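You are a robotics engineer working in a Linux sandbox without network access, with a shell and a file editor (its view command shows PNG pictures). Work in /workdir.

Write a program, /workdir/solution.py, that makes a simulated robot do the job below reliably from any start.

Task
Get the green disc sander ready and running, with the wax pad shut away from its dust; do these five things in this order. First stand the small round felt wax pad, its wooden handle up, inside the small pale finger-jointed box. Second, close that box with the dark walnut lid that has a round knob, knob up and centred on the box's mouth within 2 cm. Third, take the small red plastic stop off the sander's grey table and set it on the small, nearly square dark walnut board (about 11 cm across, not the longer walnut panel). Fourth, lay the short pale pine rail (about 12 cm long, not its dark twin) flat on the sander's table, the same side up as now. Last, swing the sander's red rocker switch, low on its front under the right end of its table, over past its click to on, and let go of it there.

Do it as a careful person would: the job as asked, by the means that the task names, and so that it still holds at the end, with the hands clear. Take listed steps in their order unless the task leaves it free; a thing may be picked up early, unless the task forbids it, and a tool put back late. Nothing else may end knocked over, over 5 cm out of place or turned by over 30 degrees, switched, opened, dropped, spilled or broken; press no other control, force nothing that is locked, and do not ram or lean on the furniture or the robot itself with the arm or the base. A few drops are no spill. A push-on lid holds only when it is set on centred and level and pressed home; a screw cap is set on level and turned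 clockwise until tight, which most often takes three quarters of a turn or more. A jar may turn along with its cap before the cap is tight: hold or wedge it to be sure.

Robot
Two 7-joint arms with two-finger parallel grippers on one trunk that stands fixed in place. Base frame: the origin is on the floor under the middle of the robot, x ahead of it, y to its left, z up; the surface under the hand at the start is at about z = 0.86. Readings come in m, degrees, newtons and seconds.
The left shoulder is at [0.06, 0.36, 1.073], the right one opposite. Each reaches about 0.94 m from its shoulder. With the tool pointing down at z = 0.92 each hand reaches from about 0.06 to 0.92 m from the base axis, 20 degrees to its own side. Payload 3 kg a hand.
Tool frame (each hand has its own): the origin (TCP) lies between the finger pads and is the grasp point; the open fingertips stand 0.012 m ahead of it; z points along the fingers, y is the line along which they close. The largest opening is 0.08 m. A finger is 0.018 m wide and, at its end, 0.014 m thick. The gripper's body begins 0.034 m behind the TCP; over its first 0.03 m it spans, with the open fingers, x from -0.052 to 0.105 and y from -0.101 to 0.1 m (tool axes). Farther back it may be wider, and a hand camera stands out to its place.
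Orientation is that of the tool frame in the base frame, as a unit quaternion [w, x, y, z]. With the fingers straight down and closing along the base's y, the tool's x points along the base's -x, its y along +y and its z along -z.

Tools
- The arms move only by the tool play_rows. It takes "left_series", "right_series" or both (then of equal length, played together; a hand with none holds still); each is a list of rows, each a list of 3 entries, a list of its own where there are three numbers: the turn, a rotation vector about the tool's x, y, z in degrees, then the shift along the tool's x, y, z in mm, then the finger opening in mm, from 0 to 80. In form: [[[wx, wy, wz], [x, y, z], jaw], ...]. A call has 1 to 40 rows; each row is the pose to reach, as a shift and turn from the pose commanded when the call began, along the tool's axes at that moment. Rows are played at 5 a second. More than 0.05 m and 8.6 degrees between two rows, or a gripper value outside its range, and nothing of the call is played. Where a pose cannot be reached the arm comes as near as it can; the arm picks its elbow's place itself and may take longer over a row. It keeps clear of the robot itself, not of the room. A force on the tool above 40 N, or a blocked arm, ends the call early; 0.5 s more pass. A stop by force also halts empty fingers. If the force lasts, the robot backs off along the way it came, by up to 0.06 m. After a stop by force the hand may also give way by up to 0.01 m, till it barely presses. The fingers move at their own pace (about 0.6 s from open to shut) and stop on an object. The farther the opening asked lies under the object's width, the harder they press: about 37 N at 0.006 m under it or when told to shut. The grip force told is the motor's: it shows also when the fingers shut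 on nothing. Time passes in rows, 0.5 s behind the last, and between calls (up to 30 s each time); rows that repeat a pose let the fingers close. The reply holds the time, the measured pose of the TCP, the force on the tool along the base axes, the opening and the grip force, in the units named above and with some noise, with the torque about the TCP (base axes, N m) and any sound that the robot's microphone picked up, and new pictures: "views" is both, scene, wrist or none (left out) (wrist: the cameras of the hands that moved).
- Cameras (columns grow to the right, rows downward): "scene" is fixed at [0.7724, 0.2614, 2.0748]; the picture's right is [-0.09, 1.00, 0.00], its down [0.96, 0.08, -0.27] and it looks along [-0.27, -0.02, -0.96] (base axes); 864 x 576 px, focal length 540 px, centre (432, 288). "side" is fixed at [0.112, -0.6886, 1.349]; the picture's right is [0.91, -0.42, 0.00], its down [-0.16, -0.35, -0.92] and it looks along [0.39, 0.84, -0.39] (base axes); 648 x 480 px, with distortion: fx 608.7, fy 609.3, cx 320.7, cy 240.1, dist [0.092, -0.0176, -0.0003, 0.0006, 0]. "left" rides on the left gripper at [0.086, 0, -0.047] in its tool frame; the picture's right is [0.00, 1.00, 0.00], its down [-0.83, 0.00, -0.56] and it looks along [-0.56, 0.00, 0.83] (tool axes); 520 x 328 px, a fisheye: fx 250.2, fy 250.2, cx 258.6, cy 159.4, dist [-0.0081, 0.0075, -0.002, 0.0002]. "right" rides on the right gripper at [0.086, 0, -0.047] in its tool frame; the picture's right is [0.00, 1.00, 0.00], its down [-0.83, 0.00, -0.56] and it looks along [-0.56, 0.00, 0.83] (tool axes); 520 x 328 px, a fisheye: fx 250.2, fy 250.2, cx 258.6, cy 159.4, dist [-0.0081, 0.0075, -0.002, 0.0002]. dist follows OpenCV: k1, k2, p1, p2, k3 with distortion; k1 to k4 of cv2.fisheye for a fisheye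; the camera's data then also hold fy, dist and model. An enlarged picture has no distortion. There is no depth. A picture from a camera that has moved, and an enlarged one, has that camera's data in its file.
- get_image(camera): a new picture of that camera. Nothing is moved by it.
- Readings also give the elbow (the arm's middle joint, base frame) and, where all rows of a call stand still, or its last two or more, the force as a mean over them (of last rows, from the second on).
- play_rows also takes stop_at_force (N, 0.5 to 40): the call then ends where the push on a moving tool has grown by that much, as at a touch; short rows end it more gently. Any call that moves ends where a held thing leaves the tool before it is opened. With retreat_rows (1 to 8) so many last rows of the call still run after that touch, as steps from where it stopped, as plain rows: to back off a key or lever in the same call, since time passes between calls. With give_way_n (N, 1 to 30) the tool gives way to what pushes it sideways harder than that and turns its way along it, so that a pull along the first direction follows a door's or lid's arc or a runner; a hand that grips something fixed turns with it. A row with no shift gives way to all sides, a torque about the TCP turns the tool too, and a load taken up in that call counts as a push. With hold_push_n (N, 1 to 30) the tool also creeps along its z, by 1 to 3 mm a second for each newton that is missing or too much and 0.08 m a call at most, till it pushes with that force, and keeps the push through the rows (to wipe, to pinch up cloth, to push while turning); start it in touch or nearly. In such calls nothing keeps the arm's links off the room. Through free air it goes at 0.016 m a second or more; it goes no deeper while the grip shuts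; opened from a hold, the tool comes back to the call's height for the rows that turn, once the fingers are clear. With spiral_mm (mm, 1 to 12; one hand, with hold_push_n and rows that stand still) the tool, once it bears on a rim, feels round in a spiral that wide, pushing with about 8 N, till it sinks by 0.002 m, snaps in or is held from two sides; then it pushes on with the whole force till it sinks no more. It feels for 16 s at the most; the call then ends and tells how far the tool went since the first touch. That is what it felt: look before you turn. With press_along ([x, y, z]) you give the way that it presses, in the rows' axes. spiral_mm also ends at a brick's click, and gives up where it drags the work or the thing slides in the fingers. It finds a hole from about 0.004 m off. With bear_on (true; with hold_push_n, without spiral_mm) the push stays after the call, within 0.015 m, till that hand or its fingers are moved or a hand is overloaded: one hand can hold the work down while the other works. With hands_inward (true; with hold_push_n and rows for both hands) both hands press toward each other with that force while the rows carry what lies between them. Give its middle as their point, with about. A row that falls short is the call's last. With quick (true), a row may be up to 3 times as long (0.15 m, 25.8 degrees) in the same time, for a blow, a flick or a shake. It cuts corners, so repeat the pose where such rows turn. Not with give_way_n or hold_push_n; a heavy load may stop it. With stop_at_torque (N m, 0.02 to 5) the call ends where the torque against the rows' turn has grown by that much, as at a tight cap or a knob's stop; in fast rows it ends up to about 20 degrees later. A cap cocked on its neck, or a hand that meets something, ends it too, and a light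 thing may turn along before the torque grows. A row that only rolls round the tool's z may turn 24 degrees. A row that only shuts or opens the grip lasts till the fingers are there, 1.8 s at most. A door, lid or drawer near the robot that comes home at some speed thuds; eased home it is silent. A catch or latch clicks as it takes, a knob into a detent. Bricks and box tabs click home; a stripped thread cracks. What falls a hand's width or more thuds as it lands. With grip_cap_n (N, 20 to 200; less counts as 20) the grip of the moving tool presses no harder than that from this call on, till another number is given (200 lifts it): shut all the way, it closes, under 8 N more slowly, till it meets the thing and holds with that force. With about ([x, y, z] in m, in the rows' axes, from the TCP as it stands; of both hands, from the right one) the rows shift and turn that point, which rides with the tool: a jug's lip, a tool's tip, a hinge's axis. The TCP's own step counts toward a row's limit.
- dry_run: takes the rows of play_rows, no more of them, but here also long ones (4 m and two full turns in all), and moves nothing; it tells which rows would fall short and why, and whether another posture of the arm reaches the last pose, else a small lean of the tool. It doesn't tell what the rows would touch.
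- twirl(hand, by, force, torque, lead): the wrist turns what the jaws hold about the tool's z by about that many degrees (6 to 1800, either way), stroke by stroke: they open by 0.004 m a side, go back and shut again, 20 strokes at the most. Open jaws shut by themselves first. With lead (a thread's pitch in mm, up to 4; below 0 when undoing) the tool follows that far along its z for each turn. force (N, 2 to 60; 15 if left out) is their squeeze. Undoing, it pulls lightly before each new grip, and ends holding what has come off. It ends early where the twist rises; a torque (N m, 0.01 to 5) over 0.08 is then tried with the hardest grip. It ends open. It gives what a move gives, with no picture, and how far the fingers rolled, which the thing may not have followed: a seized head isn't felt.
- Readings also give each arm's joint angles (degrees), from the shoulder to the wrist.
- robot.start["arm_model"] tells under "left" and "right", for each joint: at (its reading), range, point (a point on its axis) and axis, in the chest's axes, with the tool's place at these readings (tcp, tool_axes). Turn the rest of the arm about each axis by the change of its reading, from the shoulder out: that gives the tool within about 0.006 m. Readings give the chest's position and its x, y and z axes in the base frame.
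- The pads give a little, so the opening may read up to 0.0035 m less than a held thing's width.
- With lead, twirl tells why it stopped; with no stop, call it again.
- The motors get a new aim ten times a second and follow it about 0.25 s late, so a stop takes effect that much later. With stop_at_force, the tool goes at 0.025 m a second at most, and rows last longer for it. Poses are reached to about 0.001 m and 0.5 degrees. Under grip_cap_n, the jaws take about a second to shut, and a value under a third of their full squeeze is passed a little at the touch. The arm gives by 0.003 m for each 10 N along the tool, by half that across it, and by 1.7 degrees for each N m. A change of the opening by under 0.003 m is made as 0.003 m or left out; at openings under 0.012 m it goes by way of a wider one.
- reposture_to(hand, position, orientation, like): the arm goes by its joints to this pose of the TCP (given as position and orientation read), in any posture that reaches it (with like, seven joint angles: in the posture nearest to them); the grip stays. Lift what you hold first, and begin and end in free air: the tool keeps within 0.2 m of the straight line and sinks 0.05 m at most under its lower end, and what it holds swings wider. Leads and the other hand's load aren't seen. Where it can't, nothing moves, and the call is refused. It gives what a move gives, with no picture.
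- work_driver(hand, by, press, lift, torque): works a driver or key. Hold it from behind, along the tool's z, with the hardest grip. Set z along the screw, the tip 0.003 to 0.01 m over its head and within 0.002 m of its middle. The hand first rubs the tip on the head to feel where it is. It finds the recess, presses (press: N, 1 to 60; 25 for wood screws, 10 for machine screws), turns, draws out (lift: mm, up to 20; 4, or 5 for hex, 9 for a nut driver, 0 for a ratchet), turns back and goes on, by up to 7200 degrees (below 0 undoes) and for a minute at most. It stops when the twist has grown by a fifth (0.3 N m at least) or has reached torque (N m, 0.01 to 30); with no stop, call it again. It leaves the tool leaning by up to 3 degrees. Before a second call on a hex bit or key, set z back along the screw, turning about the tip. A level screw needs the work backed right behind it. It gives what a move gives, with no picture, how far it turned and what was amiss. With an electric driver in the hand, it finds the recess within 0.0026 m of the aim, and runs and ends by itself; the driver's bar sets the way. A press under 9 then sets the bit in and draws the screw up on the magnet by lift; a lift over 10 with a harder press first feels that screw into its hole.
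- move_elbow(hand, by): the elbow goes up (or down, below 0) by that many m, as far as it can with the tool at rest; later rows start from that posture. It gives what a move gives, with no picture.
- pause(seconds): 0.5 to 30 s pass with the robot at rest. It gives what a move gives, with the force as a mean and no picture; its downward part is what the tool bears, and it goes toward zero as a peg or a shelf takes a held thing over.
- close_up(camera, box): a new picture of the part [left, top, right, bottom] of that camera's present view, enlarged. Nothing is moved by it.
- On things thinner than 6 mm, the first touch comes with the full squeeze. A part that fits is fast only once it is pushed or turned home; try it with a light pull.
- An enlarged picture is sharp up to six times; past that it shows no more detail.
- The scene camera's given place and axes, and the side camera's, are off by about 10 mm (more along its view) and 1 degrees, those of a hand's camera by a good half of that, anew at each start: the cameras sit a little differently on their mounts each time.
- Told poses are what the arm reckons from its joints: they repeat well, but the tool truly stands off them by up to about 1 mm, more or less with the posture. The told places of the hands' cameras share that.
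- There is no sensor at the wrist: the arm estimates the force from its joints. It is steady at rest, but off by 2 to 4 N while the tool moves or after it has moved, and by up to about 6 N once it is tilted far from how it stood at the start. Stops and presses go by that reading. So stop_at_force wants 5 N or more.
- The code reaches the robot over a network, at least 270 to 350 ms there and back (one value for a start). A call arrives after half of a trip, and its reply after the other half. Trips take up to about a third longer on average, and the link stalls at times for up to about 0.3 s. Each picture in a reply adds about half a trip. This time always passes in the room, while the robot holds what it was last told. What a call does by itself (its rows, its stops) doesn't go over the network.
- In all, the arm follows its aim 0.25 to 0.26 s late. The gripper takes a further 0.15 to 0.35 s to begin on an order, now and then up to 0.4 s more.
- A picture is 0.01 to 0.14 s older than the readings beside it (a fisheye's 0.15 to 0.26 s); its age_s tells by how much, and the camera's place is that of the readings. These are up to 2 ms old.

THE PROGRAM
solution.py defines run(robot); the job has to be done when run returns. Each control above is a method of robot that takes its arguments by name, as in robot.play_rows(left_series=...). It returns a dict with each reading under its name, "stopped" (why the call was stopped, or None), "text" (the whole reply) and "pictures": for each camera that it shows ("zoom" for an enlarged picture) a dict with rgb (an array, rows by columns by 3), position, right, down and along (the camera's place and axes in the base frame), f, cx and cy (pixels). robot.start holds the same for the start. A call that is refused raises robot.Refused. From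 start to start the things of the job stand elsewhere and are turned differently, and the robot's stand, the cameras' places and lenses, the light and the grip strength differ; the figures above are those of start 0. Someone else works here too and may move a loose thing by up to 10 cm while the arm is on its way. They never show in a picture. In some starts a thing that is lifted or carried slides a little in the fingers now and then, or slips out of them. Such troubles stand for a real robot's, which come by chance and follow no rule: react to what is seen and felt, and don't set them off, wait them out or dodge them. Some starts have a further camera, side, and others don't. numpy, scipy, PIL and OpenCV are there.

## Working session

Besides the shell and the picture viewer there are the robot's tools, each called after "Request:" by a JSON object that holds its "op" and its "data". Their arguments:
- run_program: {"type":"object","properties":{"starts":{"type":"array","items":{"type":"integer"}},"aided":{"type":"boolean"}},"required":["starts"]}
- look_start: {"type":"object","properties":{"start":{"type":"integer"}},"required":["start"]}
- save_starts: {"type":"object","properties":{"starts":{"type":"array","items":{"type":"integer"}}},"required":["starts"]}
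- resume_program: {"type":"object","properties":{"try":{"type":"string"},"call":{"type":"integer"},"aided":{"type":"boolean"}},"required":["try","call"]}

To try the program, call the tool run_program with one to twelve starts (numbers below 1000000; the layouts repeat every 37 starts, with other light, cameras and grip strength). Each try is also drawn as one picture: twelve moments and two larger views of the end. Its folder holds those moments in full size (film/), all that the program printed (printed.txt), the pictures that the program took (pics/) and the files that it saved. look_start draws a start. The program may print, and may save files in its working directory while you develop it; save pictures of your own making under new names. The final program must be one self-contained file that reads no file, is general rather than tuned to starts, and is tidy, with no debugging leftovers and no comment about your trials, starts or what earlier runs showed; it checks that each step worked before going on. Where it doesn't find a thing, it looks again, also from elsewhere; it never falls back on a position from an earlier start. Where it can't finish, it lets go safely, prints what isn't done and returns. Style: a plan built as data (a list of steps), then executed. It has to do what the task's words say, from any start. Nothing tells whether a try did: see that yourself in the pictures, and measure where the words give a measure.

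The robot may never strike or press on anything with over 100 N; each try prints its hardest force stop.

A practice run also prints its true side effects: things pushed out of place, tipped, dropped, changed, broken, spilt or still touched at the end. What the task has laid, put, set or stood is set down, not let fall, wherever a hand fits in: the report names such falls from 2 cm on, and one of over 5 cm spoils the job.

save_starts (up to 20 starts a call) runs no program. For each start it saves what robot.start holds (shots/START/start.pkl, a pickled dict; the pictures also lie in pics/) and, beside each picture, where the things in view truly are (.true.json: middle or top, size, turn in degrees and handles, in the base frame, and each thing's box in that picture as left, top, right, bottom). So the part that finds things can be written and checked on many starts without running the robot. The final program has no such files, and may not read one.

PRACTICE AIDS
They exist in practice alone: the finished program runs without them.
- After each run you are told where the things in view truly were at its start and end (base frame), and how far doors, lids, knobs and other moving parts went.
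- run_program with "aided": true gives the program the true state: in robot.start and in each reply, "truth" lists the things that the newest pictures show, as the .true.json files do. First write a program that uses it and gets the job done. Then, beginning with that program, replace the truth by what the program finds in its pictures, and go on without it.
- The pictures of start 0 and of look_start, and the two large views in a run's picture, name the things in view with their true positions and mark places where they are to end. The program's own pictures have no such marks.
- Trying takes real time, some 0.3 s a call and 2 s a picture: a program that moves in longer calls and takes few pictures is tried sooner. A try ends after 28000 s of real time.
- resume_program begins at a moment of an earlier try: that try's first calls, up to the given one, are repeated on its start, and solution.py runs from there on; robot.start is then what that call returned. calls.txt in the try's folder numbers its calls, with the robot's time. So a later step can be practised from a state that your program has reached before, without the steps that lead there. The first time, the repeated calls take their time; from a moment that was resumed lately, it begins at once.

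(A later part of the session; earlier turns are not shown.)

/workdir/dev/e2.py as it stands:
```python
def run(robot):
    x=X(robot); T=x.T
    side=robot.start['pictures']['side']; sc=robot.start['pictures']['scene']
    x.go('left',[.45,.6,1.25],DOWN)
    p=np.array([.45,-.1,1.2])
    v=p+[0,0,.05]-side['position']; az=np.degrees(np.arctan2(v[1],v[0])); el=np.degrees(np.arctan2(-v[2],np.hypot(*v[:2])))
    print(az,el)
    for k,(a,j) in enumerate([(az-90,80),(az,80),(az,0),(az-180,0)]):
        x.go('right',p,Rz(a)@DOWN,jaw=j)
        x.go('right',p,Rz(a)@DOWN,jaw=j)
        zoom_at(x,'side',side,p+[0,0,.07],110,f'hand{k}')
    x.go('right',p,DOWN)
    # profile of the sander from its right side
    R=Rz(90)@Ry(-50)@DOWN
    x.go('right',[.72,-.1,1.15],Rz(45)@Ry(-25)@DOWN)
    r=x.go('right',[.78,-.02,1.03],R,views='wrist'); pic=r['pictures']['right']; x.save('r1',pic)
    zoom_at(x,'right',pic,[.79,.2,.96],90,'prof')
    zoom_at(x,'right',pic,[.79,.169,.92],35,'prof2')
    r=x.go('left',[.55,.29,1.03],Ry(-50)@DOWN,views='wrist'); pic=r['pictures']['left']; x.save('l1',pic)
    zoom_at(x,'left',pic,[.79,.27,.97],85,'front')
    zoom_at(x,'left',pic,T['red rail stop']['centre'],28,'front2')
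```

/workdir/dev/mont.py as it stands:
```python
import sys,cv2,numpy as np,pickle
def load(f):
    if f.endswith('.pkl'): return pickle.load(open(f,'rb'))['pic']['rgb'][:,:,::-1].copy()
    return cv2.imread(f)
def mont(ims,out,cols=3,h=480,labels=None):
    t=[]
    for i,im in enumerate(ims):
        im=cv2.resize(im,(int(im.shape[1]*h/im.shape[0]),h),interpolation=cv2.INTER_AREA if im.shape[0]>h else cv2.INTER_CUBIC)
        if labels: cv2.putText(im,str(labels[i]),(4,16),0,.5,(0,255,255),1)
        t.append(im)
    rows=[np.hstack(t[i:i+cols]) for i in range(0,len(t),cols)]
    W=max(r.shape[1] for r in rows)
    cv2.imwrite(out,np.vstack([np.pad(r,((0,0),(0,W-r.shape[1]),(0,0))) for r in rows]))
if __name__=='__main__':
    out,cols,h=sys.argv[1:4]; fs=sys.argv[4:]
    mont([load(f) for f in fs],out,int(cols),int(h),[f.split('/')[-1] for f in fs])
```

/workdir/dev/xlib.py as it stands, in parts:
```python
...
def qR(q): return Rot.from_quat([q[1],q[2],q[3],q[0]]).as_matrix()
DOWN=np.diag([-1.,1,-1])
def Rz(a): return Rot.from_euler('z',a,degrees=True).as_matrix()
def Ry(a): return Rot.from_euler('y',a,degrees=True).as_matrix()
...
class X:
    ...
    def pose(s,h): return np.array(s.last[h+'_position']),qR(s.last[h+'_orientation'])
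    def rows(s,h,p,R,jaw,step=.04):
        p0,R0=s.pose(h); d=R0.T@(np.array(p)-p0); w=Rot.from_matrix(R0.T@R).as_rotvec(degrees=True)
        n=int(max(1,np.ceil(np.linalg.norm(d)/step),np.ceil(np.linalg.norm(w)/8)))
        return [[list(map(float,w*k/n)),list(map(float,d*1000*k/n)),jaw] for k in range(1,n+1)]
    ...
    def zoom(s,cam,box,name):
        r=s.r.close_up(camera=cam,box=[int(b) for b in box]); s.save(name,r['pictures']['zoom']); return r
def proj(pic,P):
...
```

Request:
{"op": "run_program", "data": {"starts": [0], "aided": true}}

```text
start 0: the program crashed; ended at 5 s after 4 calls; force stops 0; side effects: none; picture: runs/004_start0/film.png
truly, at the start (base frame, m): felt wax pad middle [0.477, 0.321, 0.885], turned -28.0 degrees; finger-jointed box top [0.7, 0.06, 0.865], turned -90.0 degrees; walnut box lid middle [0.291, -0.089, 0.877], turned -90.0 degrees; box mouth top [0.7, 0.06, 0.916], turned -90.0 degrees; red rail stop middle [0.765, 0.32, 0.985], turned -103.0 degrees; walnut blank middle [0.845, 0.576, 0.868], turned -50.0 degrees; pegged pine rail middle [0.525, 0.45, 0.871], turned 175.0 degrees; sander table top [0.746, 0.29, 0.97], turned -90.0 degrees; sander switch middle [0.793, 0.169, 0.908], turned to -11.0 degrees (shut -11.0, open 11.0); carver power button middle [0.555, -0.078, 0.911], slid to -0.0 (shut 0.0, open 0.002); head down button middle [0.532, -0.122, 0.911], slid to -0.0 (shut 0.0, open 0.002); head up button middle [0.575, -0.122, 0.911], slid to -0.0 (shut 0.0, open 0.002); carriage back button middle [0.532, -0.163, 0.911], slid to -0.0 (shut 0.0, open 0.002); carriage forward button middle [0.575, -0.163, 0.911], slid to -0.0 (shut 0.0, open 0.002); gantry return button middle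 [0.532, -0.204, 0.911], slid to -0.0 (shut 0.0, open 0.002); gantry away button middle [0.575, -0.204, 0.911], slid to -0.0 (shut 0.0, open 0.002)
truly, at the end (base frame, m): felt wax pad middle [0.477, 0.321, 0.885], turned -28.0 degrees; finger-jointed box top [0.7, 0.06, 0.865], turned -90.0 degrees; walnut box lid middle [0.291, -0.089, 0.877], turned -90.0 degrees; box mouth top [0.7, 0.06, 0.916], turned -90.0 degrees; red rail stop middle [0.765, 0.32, 0.985], turned -103.0 degrees; walnut blank middle [0.845, 0.576, 0.868], turned -50.0 degrees; pegged pine rail middle [0.525, 0.45, 0.871], turned 175.0 degrees; sander table top [0.746, 0.29, 0.97], turned -90.0 degrees; sander switch middle [0.793, 0.169, 0.908], turned to -11.0 degrees (shut -11.0, open 11.0); head down button middle [0.532, -0.122, 0.911], slid to -0.0 (shut 0.0, open 0.002); carriage back button middle [0.532, -0.163, 0.911], slid to -0.0 (shut 0.0, open 0.002); carver power button middle [0.555, -0.078, 0.911], slid to -0.0 (shut 0.0, open 0.002); head up button middle [0.575, -0.122, 0.911], slid to -0.0 (shut 0.0, open 0.002); gantry return button middle [0.532, -0.204, 0.911], slid to -0.0 (shut 0.0, open 0.002); carriage forward button middle [0.575, -0.163, 0.911], slid to -0.0 (shut 0.0, open 0.002); gantry away button middle [0.575, -0.204, 0.911], slid to -0.0 (shut 0.0, open 0.002)
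truly, parts that move: sander switch turns from -11 (shut) to 11 (open) degrees: -11 at the start, -11 to -11 on the way, -11 at the end; carver power button slides from 0 (shut) to 2 (open) mm: -0 at the start, -0 to -0 on the way, -0 at the end; head down button slides from 0 (shut) to 2 (open) mm: -0 at the start, -0 to -0 on the way, -0 at the end; head up button slides from 0 (shut) to 2 (open) mm: -0 at the start, -0 to -0 on the way, -0 at the end; carriage back button slides from 0 (shut) to 2 (open) mm: -0 at the start, -0 to -0 on the way, -0 at the end; carriage forward button slides from 0 (shut) to 2 (open) mm: -0 at the start, -0 to -0 on the way, -0 at the end; gantry return button slides from 0 (shut) to 2 (open) mm: -0 at the start, -0 to -0 on the way, -0 at the end; gantry away button slides from 0 (shut) to 2 (open) mm: -0 at the start, -0 to -0 on the way, -0 at the end
go left [0.45 0.6  1.25] err [-0.5  0.2 -0.4] [-0.23  0.11  0.  ] None [0.0, -3.0, 0.4] [-19.6, -18.3, -10.1, 111.6, -3.0, 86.4, -29.0]
60.133662972852164 8.298503980190647
go right [ 0.45 -0.1   1.2 ] err [ 0.1  0.1 -0.4] [ 0.05 -0.25 -0.04] None [-1.8, 0.3, 0.2] [27.1, -16.8, 5.7, 117.8, 1.9, 79.0, 62.1]
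go right [ 0.45 -0.1   1.2 ] err [0.1 0.  0.7] [-0.24  0.42  0.21] None [-1.9, 0.2, 0.6] [27.1, -16.9, 5.9, 117.7, 1.3, 79.1, 62.2]
Traceback (most recent call last):
  File "solution.py", line 51, in run
    zoom_at(x,'side',side,p+[0,0,.07],110,f'hand{k}')
    ~~~~~~~^^^^^^^^^^^^^^^^^^^^^^^^^^^^^^^^^^^^^^^^^^
  File "solution.py", line 40, in zoom_at
    u,v=proj(pic,P)[0]; return x.zoom(cam,[u-half*1.3,v-half,u+half*1.3,v+half],name)
                               ~~~~~~^^^^^^^^^^^^^^^^^^^^^^^^^^^^^^^^^^^^^^^^^^^^^^^^
  File "solution.py", line 27, in zoom
    r=s.r.close_up(camera=cam,box=[int(b) for b in box]); s.save(name,r['pictures']['zoom']); return r
Refused: -47 is not a number from 0 to 480
```

```bash
cd /workdir; python3 - <<'E'
s=open('dev/xlib.py').read()
s=s.replace("u,v=proj(pic,P)[0]; return x.zoom(cam,[u-half*1.3,v-half,u+half*1.3,v+half],name)","u,v=proj(pic,P)[0]; H,W=pic['rgb'].shape[:2]; a=1 if pic.get('model')=='fisheye' else W/H\n    u=np.clip(u,half*a,W-half*a); v=np.clip(v,half,H-half); return x.zoom(cam,[u-half*a,v-half,u+half*a,v+half],name)")
open('dev/xlib.py','w').write(s)
E
sed -i 's/p=np.array(\[.45,-.1,1.2\])/p=np.array([.45,-.05,1.08])/' dev/e2.py; cat dev/xlib.py dev/e2.py > solution.py
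```

```text
(no output)
```

Request:
{"op": "run_program", "data": {"starts": [0], "aided": true}}

```text
start 0: the program ran to its end; ended at 34 s after 21 calls; force stops 0; side effects: none; picture: runs/005_start0/film.png
truly, at the start (base frame, m): felt wax pad middle [0.477, 0.321, 0.885], turned -28.0 degrees; finger-jointed box top [0.7, 0.06, 0.865], turned -90.0 degrees; walnut box lid middle [0.291, -0.089, 0.877], turned -90.0 degrees; box mouth top [0.7, 0.06, 0.916], turned -90.0 degrees; red rail stop middle [0.765, 0.32, 0.985], turned -103.0 degrees; walnut blank middle [0.845, 0.576, 0.868], turned -50.0 degrees; pegged pine rail middle [0.525, 0.45, 0.871], turned 175.0 degrees; sander table top [0.746, 0.29, 0.97], turned -90.0 degrees; sander switch middle [0.793, 0.169, 0.908], turned to -11.0 degrees (shut -11.0, open 11.0); carver power button middle [0.555, -0.078, 0.911], slid to -0.0 (shut 0.0, open 0.002); head down button middle [0.532, -0.122, 0.911], slid to -0.0 (shut 0.0, open 0.002); head up button middle [0.575, -0.122, 0.911], slid to -0.0 (shut 0.0, open 0.002); carriage back button middle [0.532, -0.163, 0.911], slid to -0.0 (shut 0.0, open 0.002); carriage forward button middle [0.575, -0.163, 0.911], slid to -0.0 (shut 0.0, open 0.002); gantry return button middle [0.532, -0.204, 0.911], slid to -0.0 (shut 0.0, open 0.002); gantry away button middle [0.575, -0.204, 0.911], slid to -0.0 (shut 0.0, open 0.002)
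truly, at the end (base frame, m): felt wax pad middle [0.477, 0.321, 0.885], turned -28.0 degrees; finger-jointed box top [0.7, 0.06, 0.865], turned -90.0 degrees; walnut box lid middle [0.291, -0.089, 0.877], turned -90.0 degrees; box mouth top [0.7, 0.06, 0.916], turned -90.0 degrees; red rail stop middle [0.765, 0.32, 0.985], turned -103.0 degrees; walnut blank middle [0.845, 0.576, 0.868], turned -50.0 degrees; pegged pine rail middle [0.525, 0.45, 0.871], turned 175.0 degrees; sander table top [0.746, 0.29, 0.97], turned -90.0 degrees; sander switch middle [0.793, 0.169, 0.908], turned to -11.0 degrees (shut -11.0, open 11.0); wax tin lid middle [0.57, 0.21, 0.883], turned -80.0 degrees; carver plug middle [0.79, -0.178, 0.928], turned 180.0 degrees; wax tin middle [0.57, 0.21, 0.872], turned -80.0 degrees; pegged walnut rail middle [0.602, 0.365, 0.871], turned 7.0 degrees; finger-jointed box middle [0.7, 0.06, 0.89], turned -90.0 degrees; carver cord middle [0.739, -0.099, 0.868]; sander plug middle [0.89, -0.178, 0.928], turned -180.0 degrees
truly, parts that move: sander switch turns from -11 (shut) to 11 (open) degrees: -11 at the start, -11 to -11 on the way, -11 at the end; carver power button slides from 0 (shut) to 2 (open) mm: -0 at the start, -0 to -0 on the way, -0 at the end; head down button slides from 0 (shut) to 2 (open) mm: -0 at the start, -0 to -0 on the way, -0 at the end; head up button slides from 0 (shut) to 2 (open) mm: -0 at the start, -0 to -0 on the way, -0 at the end; carriage back button slides from 0 (shut) to 2 (open) mm: -0 at the start, -0 to -0 on the way, -0 at the end; carriage forward button slides from 0 (shut) to 2 (open) mm: -0 at the start, -0 to -0 on the way, -0 at the end; gantry return button slides from 0 (shut) to 2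 (open) mm: -0 at the start, -0 to -0 on the way, -0 at the end; gantry away button slides from 0 (shut) to 2 (open) mm: -0 at the start, -0 to -0 on the way, -0 at the end
go left [0.45 0.6  1.25] err [-0.5  0.2 -0.4] [-0.23  0.11  0.  ] None [0.0, -3.0, 0.4] [-19.6, -18.3, -10.1, 111.6, -3.0, 86.4, -29.0]
62.10850051436378 16.86207380728497
go right [ 0.45 -0.05  1.08] err [0.2 0.3 0.1] [-0.17 -0.19  0.01] None [-1.8, 0.1, 0.8] [29.7, -8.7, 8.4, 127.0, 1.5, 61.8, 65.2]
go right [ 0.45 -0.05  1.08] err [ 0.1 -0.3 -0.1] [0.08 0.33 0.24] None [-1.7, -0.5, 0.0] [29.8, -9.0, 8.4, 127.5, 1.3, 61.2, 65.1]
go right [ 0.45 -0.05  1.08] err [-0.2  0.1 -0.2] [ 0.41 -0.02  0.05] None [-1.4, -0.9, 0.3] [34.8, -8.8, 3.5, 127.3, 1.0, 61.6, -24.5]
go right [ 0.45 -0.05  1.08] err [-0.1  0.  -0.2] [-0.35 -0.08 -0.1 ] None [-1.4, -0.8, 0.1] [34.8, -8.8, 3.7, 127.4, 0.2, 61.3, -23.7]
go right [ 0.45 -0.05  1.08] err [-0.3 -0.1  1. ] [ 0.02  0.41 -0.1 ] None [-1.4, -1.2, -0.1] [34.8, -9.0, 3.6, 127.5, 0.8, 61.1, -24.1]
go right [ 0.45 -0.05  1.08] err [ 0.4 -0.3 -0.3] [ 0.08 -0.35 -0.1 ] None [-0.2, -1.1, 0.0] [34.7, -8.5, 3.6, 127.0, 0.6, 61.9, -24.0]
go right [ 0.45 -0.05  1.08] err [-0.3  0.4 -0.8] [-0.2  -0.12  0.05] None [-1.6, 0.6, -0.5] [-52.4, -53.9, 72.2, 123.3, 51.0, 83.4, 118.6]
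go right [ 0.45 -0.05  1.08] err [-0.3 -0.8  0.6] [-0.2  -0.12  0.15] None [-1.7, 0.8, -0.8] [-52.3, -53.8, 72.0, 123.3, 50.8, 83.4, 118.5]
go right [ 0.45 -0.05  1.08] err [0.3 0.3 0.1] [-0.34  0.11  0.11] None [-0.3, -1.0, 0.2] [-38.5, -28.5, 69.3, 125.7, 28.6, 67.8, 16.6]
go right [ 0.72 -0.1   1.15] err [-0.7 -0.9  0.4] [-0.11 -0.31  0.02] None [-0.9, -1.4, 1.5] [-111.9, -24.7, 121.6, 93.1, 40.1, 56.1, -46.7]
go right [ 0.78 -0.02  1.03] err [ 1.2 -0.3  2.7] [-0.48  0.05  0.13] None [-0.1, -1.5, -1.1] [-138.2, -50.2, 137.5, 68.9, 84.6, 78.1, -103.4]
go left [0.55 0.29 1.03] err [ 1.2 -0.4  0.7] [ 0.2  -0.2   0.16] None [1.3, -0.2, 0.8] [-15.2, -9.8, 32.4, 160.1, 26.5, -21.6, -9.7]
```

```bash
cd /workdir; cat > dev/grid.py <<'E'
import sys; sys.path.insert(0,'/workdir/dev')
from xlib import *
from mont import mont
def grid(pic,O,A,B,ra,rb,step=.01,scale=2):
    im=cv2.resize(pic['rgb'][:,:,::-1],None,fx=scale,fy=scale,interpolation=cv2.INTER_CUBIC)
    im=(255*(im/255.)**.7).astype(np.uint8)
    for a in np.arange(ra[0],ra[1]+1e-6,step):
        for b in np.arange(rb[0],rb[1]+1e-6,step):
            u=(proj(pic,O+a*np.array(A)+b*np.array(B))[0])*scale
            big=abs(a/.05-round(a/.05))<1e-3 and abs(b/.05-round(b/.05))<1e-3
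            cv2.circle(im,(int(u[0]),int(u[1])),3 if big else 1,(0,0,255) if big else (0,255,255),-1)
            if big: cv2.putText(im,'%d,%d'%(round(a*1000),round(b*1000)),(int(u[0])+3,int(u[1])-3),0,.45,(255,0,255),1)
    return im
E
python3 - <<'E'
import sys; sys.path.insert(0,'/workdir/dev')
from grid import *
ims=[]
for k in range(4):
    d=pickle.load(open(f'runs/005_start0/hand{k}.pkl','rb')); p=np.array(d['state']['right_position']);R=qR(d['state']['right_orientation'])
    A=R[:,0] if k in(0,3) else R[:,1]
    ims.append(grid(d['pic'],p,A,R[:,2],(-.15,.15),(-.2,.02)))
mont(ims,'pics/a.png',2,720)
E
```

```text
(no output)
```

View /workdir/pics/a.png

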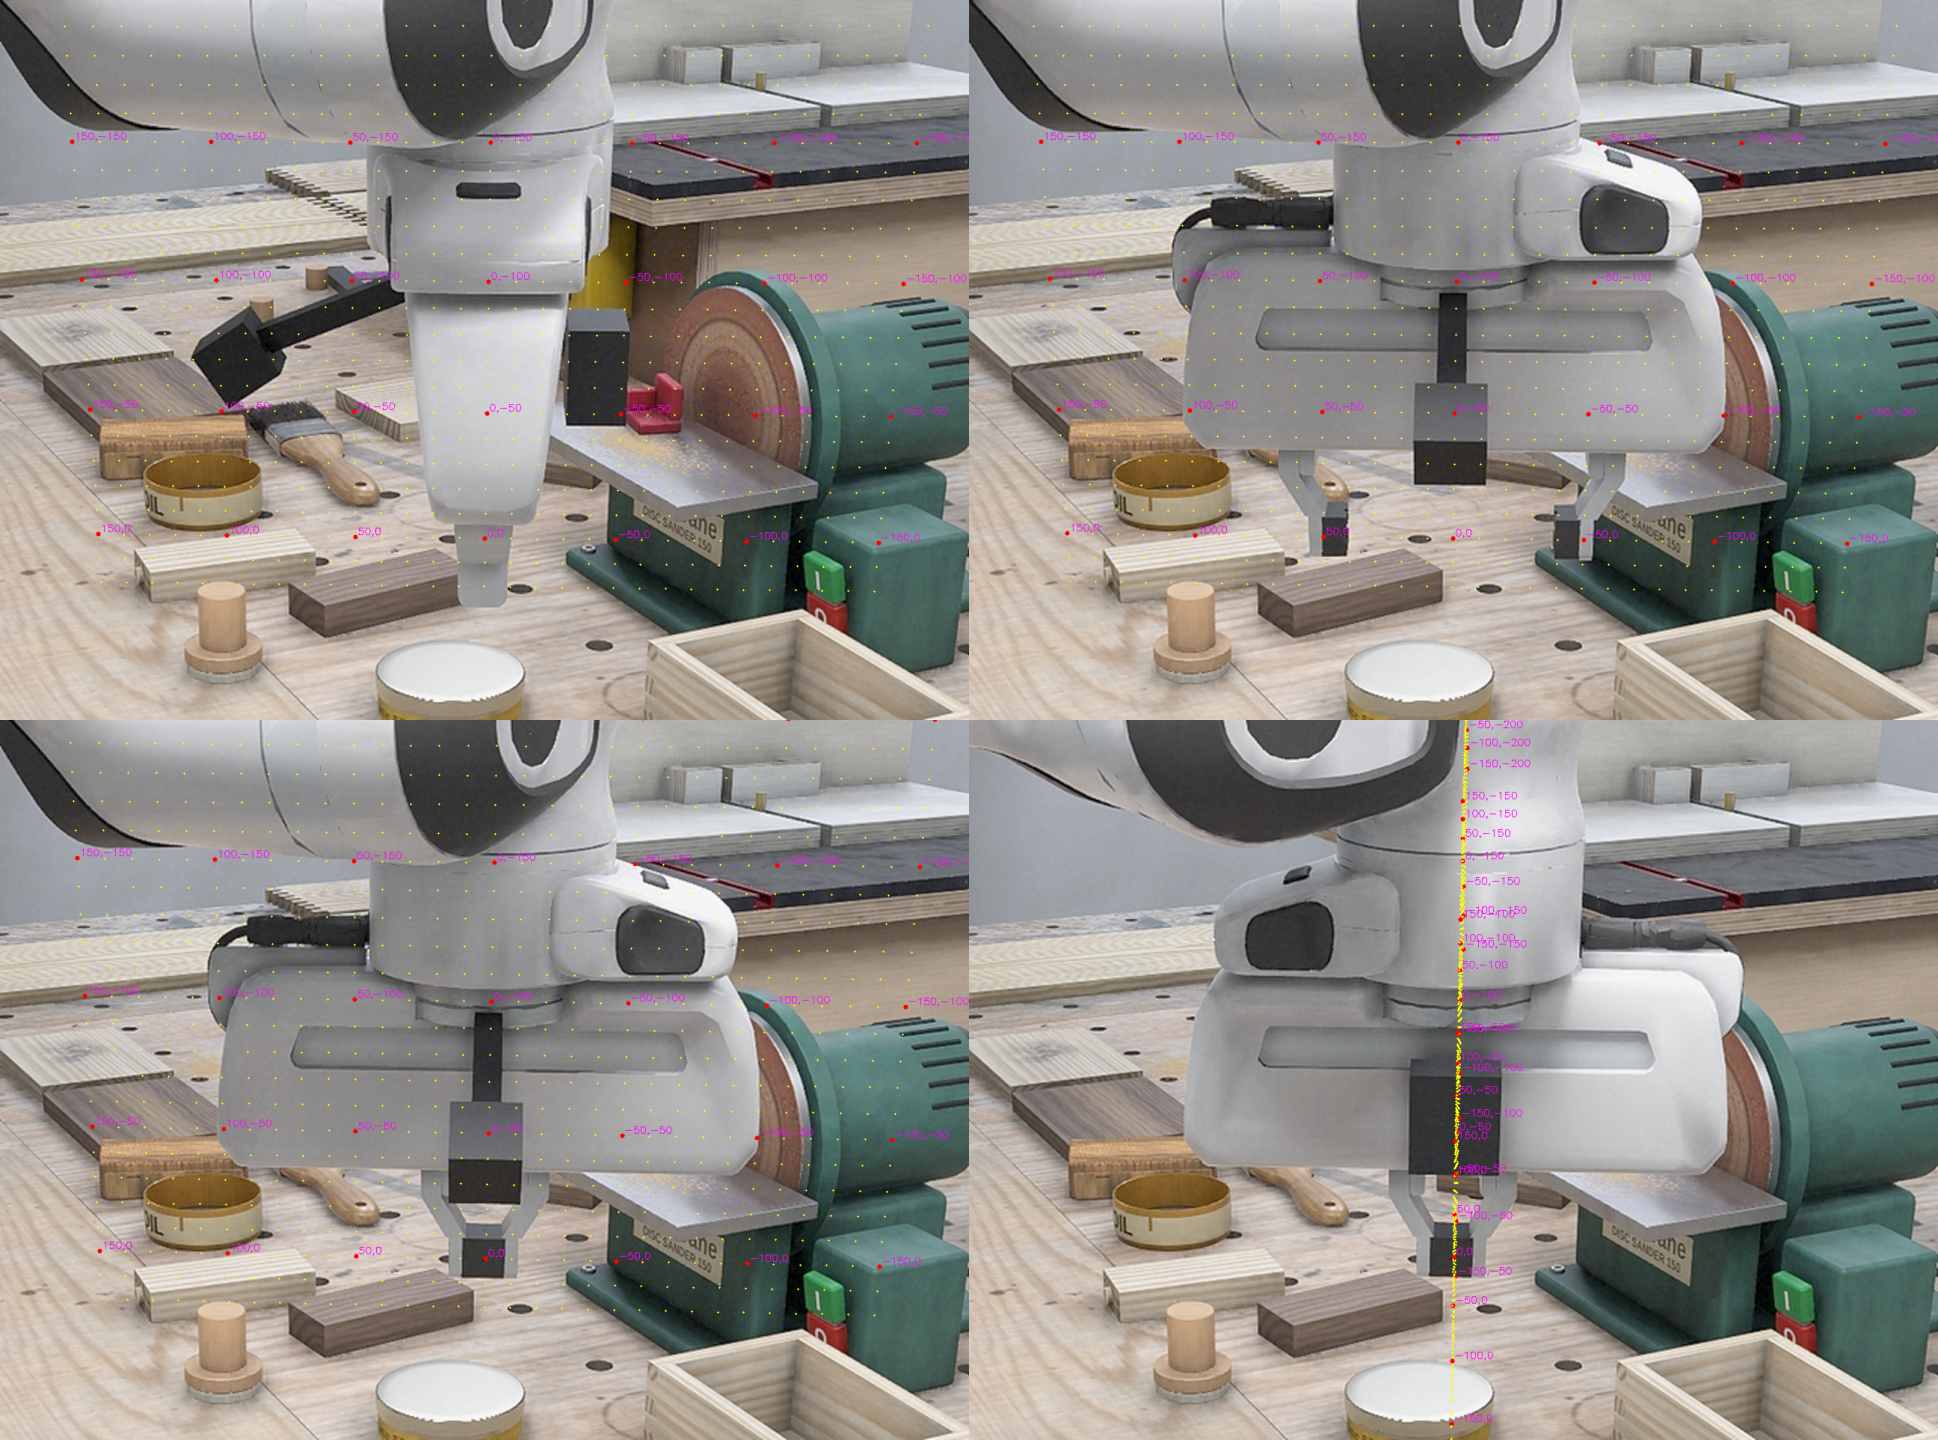

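```bash
cd /workdir; python3 - <<'E'
import sys; sys.path.insert(0,'/workdir/dev')
from grid import *
L=lambda n:pickle.load(open(f'runs/005_start0/{n}.pkl','rb'))['pic']
O=np.array([.746,.29,.97])
ims=[grid(L('prof'),O+[0,-.095,0],[1,0,0],[0,0,1],(-.1,.15),(-.11,.12)),
grid(L('prof2'),O+[0,-.134,0],[1,0,0],[0,0,1],(0,.15),(-.11,.0),step=.005),
grid(L('front'),O+[.054,0,0],[0,1,0],[0,0,1],(-.15,.15),(-.11,.12)),L('front2')['rgb'][:,:,::-1]]
mont(ims,'pics/a.png',2,760)
E
```

```text
(no output)
```

View /workdir/pics/a.png

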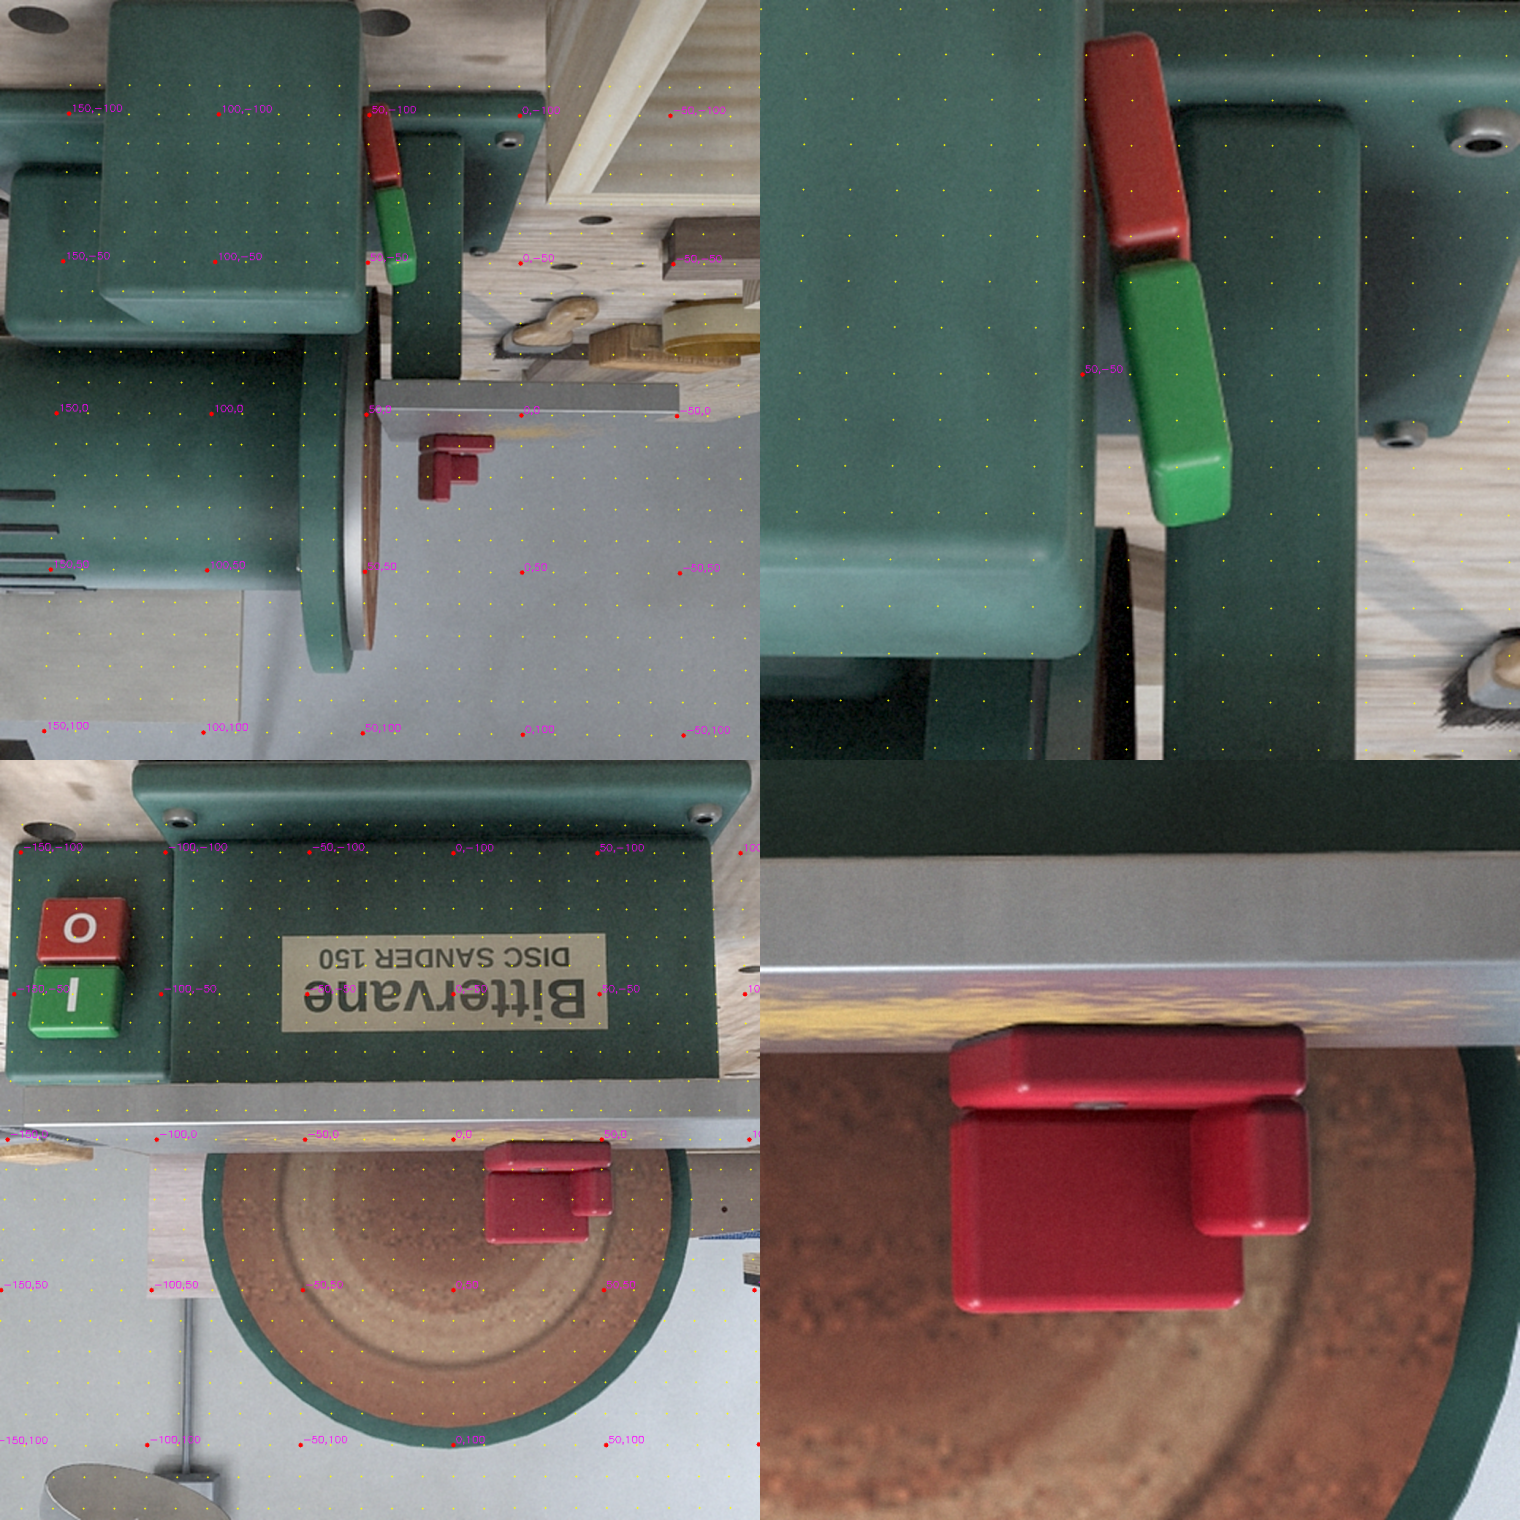

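```bash
cd /workdir; cat > dev/e3.py <<'E'
def run(robot):
    x=X(robot); T=x.T
    S=np.array(T['sander table']['top']); out=[]
    def look(h,cam,yaw,lean):
        R=Rz(yaw)@Ry(lean)@DOWN
        p=np.array(cam)-R@[.086,0,-.047]
        x.last=robot.play_rows(**{h+'_series':x.rows(h,p,R,80)})
        e=np.linalg.norm(x.pose(h)[0]-p)
        if e>.003 or x.last['stopped']: print('short',h,cam,e,x.last['stopped'])
        r=robot.get_image(camera=h); out.append((h,r['pictures'][h]))
    def park(h):
        x.last=robot.play_rows(**{h+'_series':x.rows(h,[.42,.58 if h=='left' else -.58,1.28],DOWN,80)})
    park('left')
    for h,s in (('right',-1),('left',1)):
        y=S[1]+(-.22 if h=='right' else .14)
        if h=='left': y=max(y,.15)
        look(h,[.40,y-.06*s,1.28],0,25)
        look(h,[.38,y+.10*s,1.28],-40*s,20)
        look(h,[.55,y+.08*s,1.28],-15*s,10)
        look(h,[.60,y-.10*s,1.28],30*s,0)
        park(h)
    out.append(('scene',robot.get_image(camera='scene')['pictures']['scene']))
    pickle.dump({'views':out,'truth':T},open('survey.pkl','wb'))
E
cat dev/xlib.py dev/e3.py > solution.py
```

```text
(no output)
```

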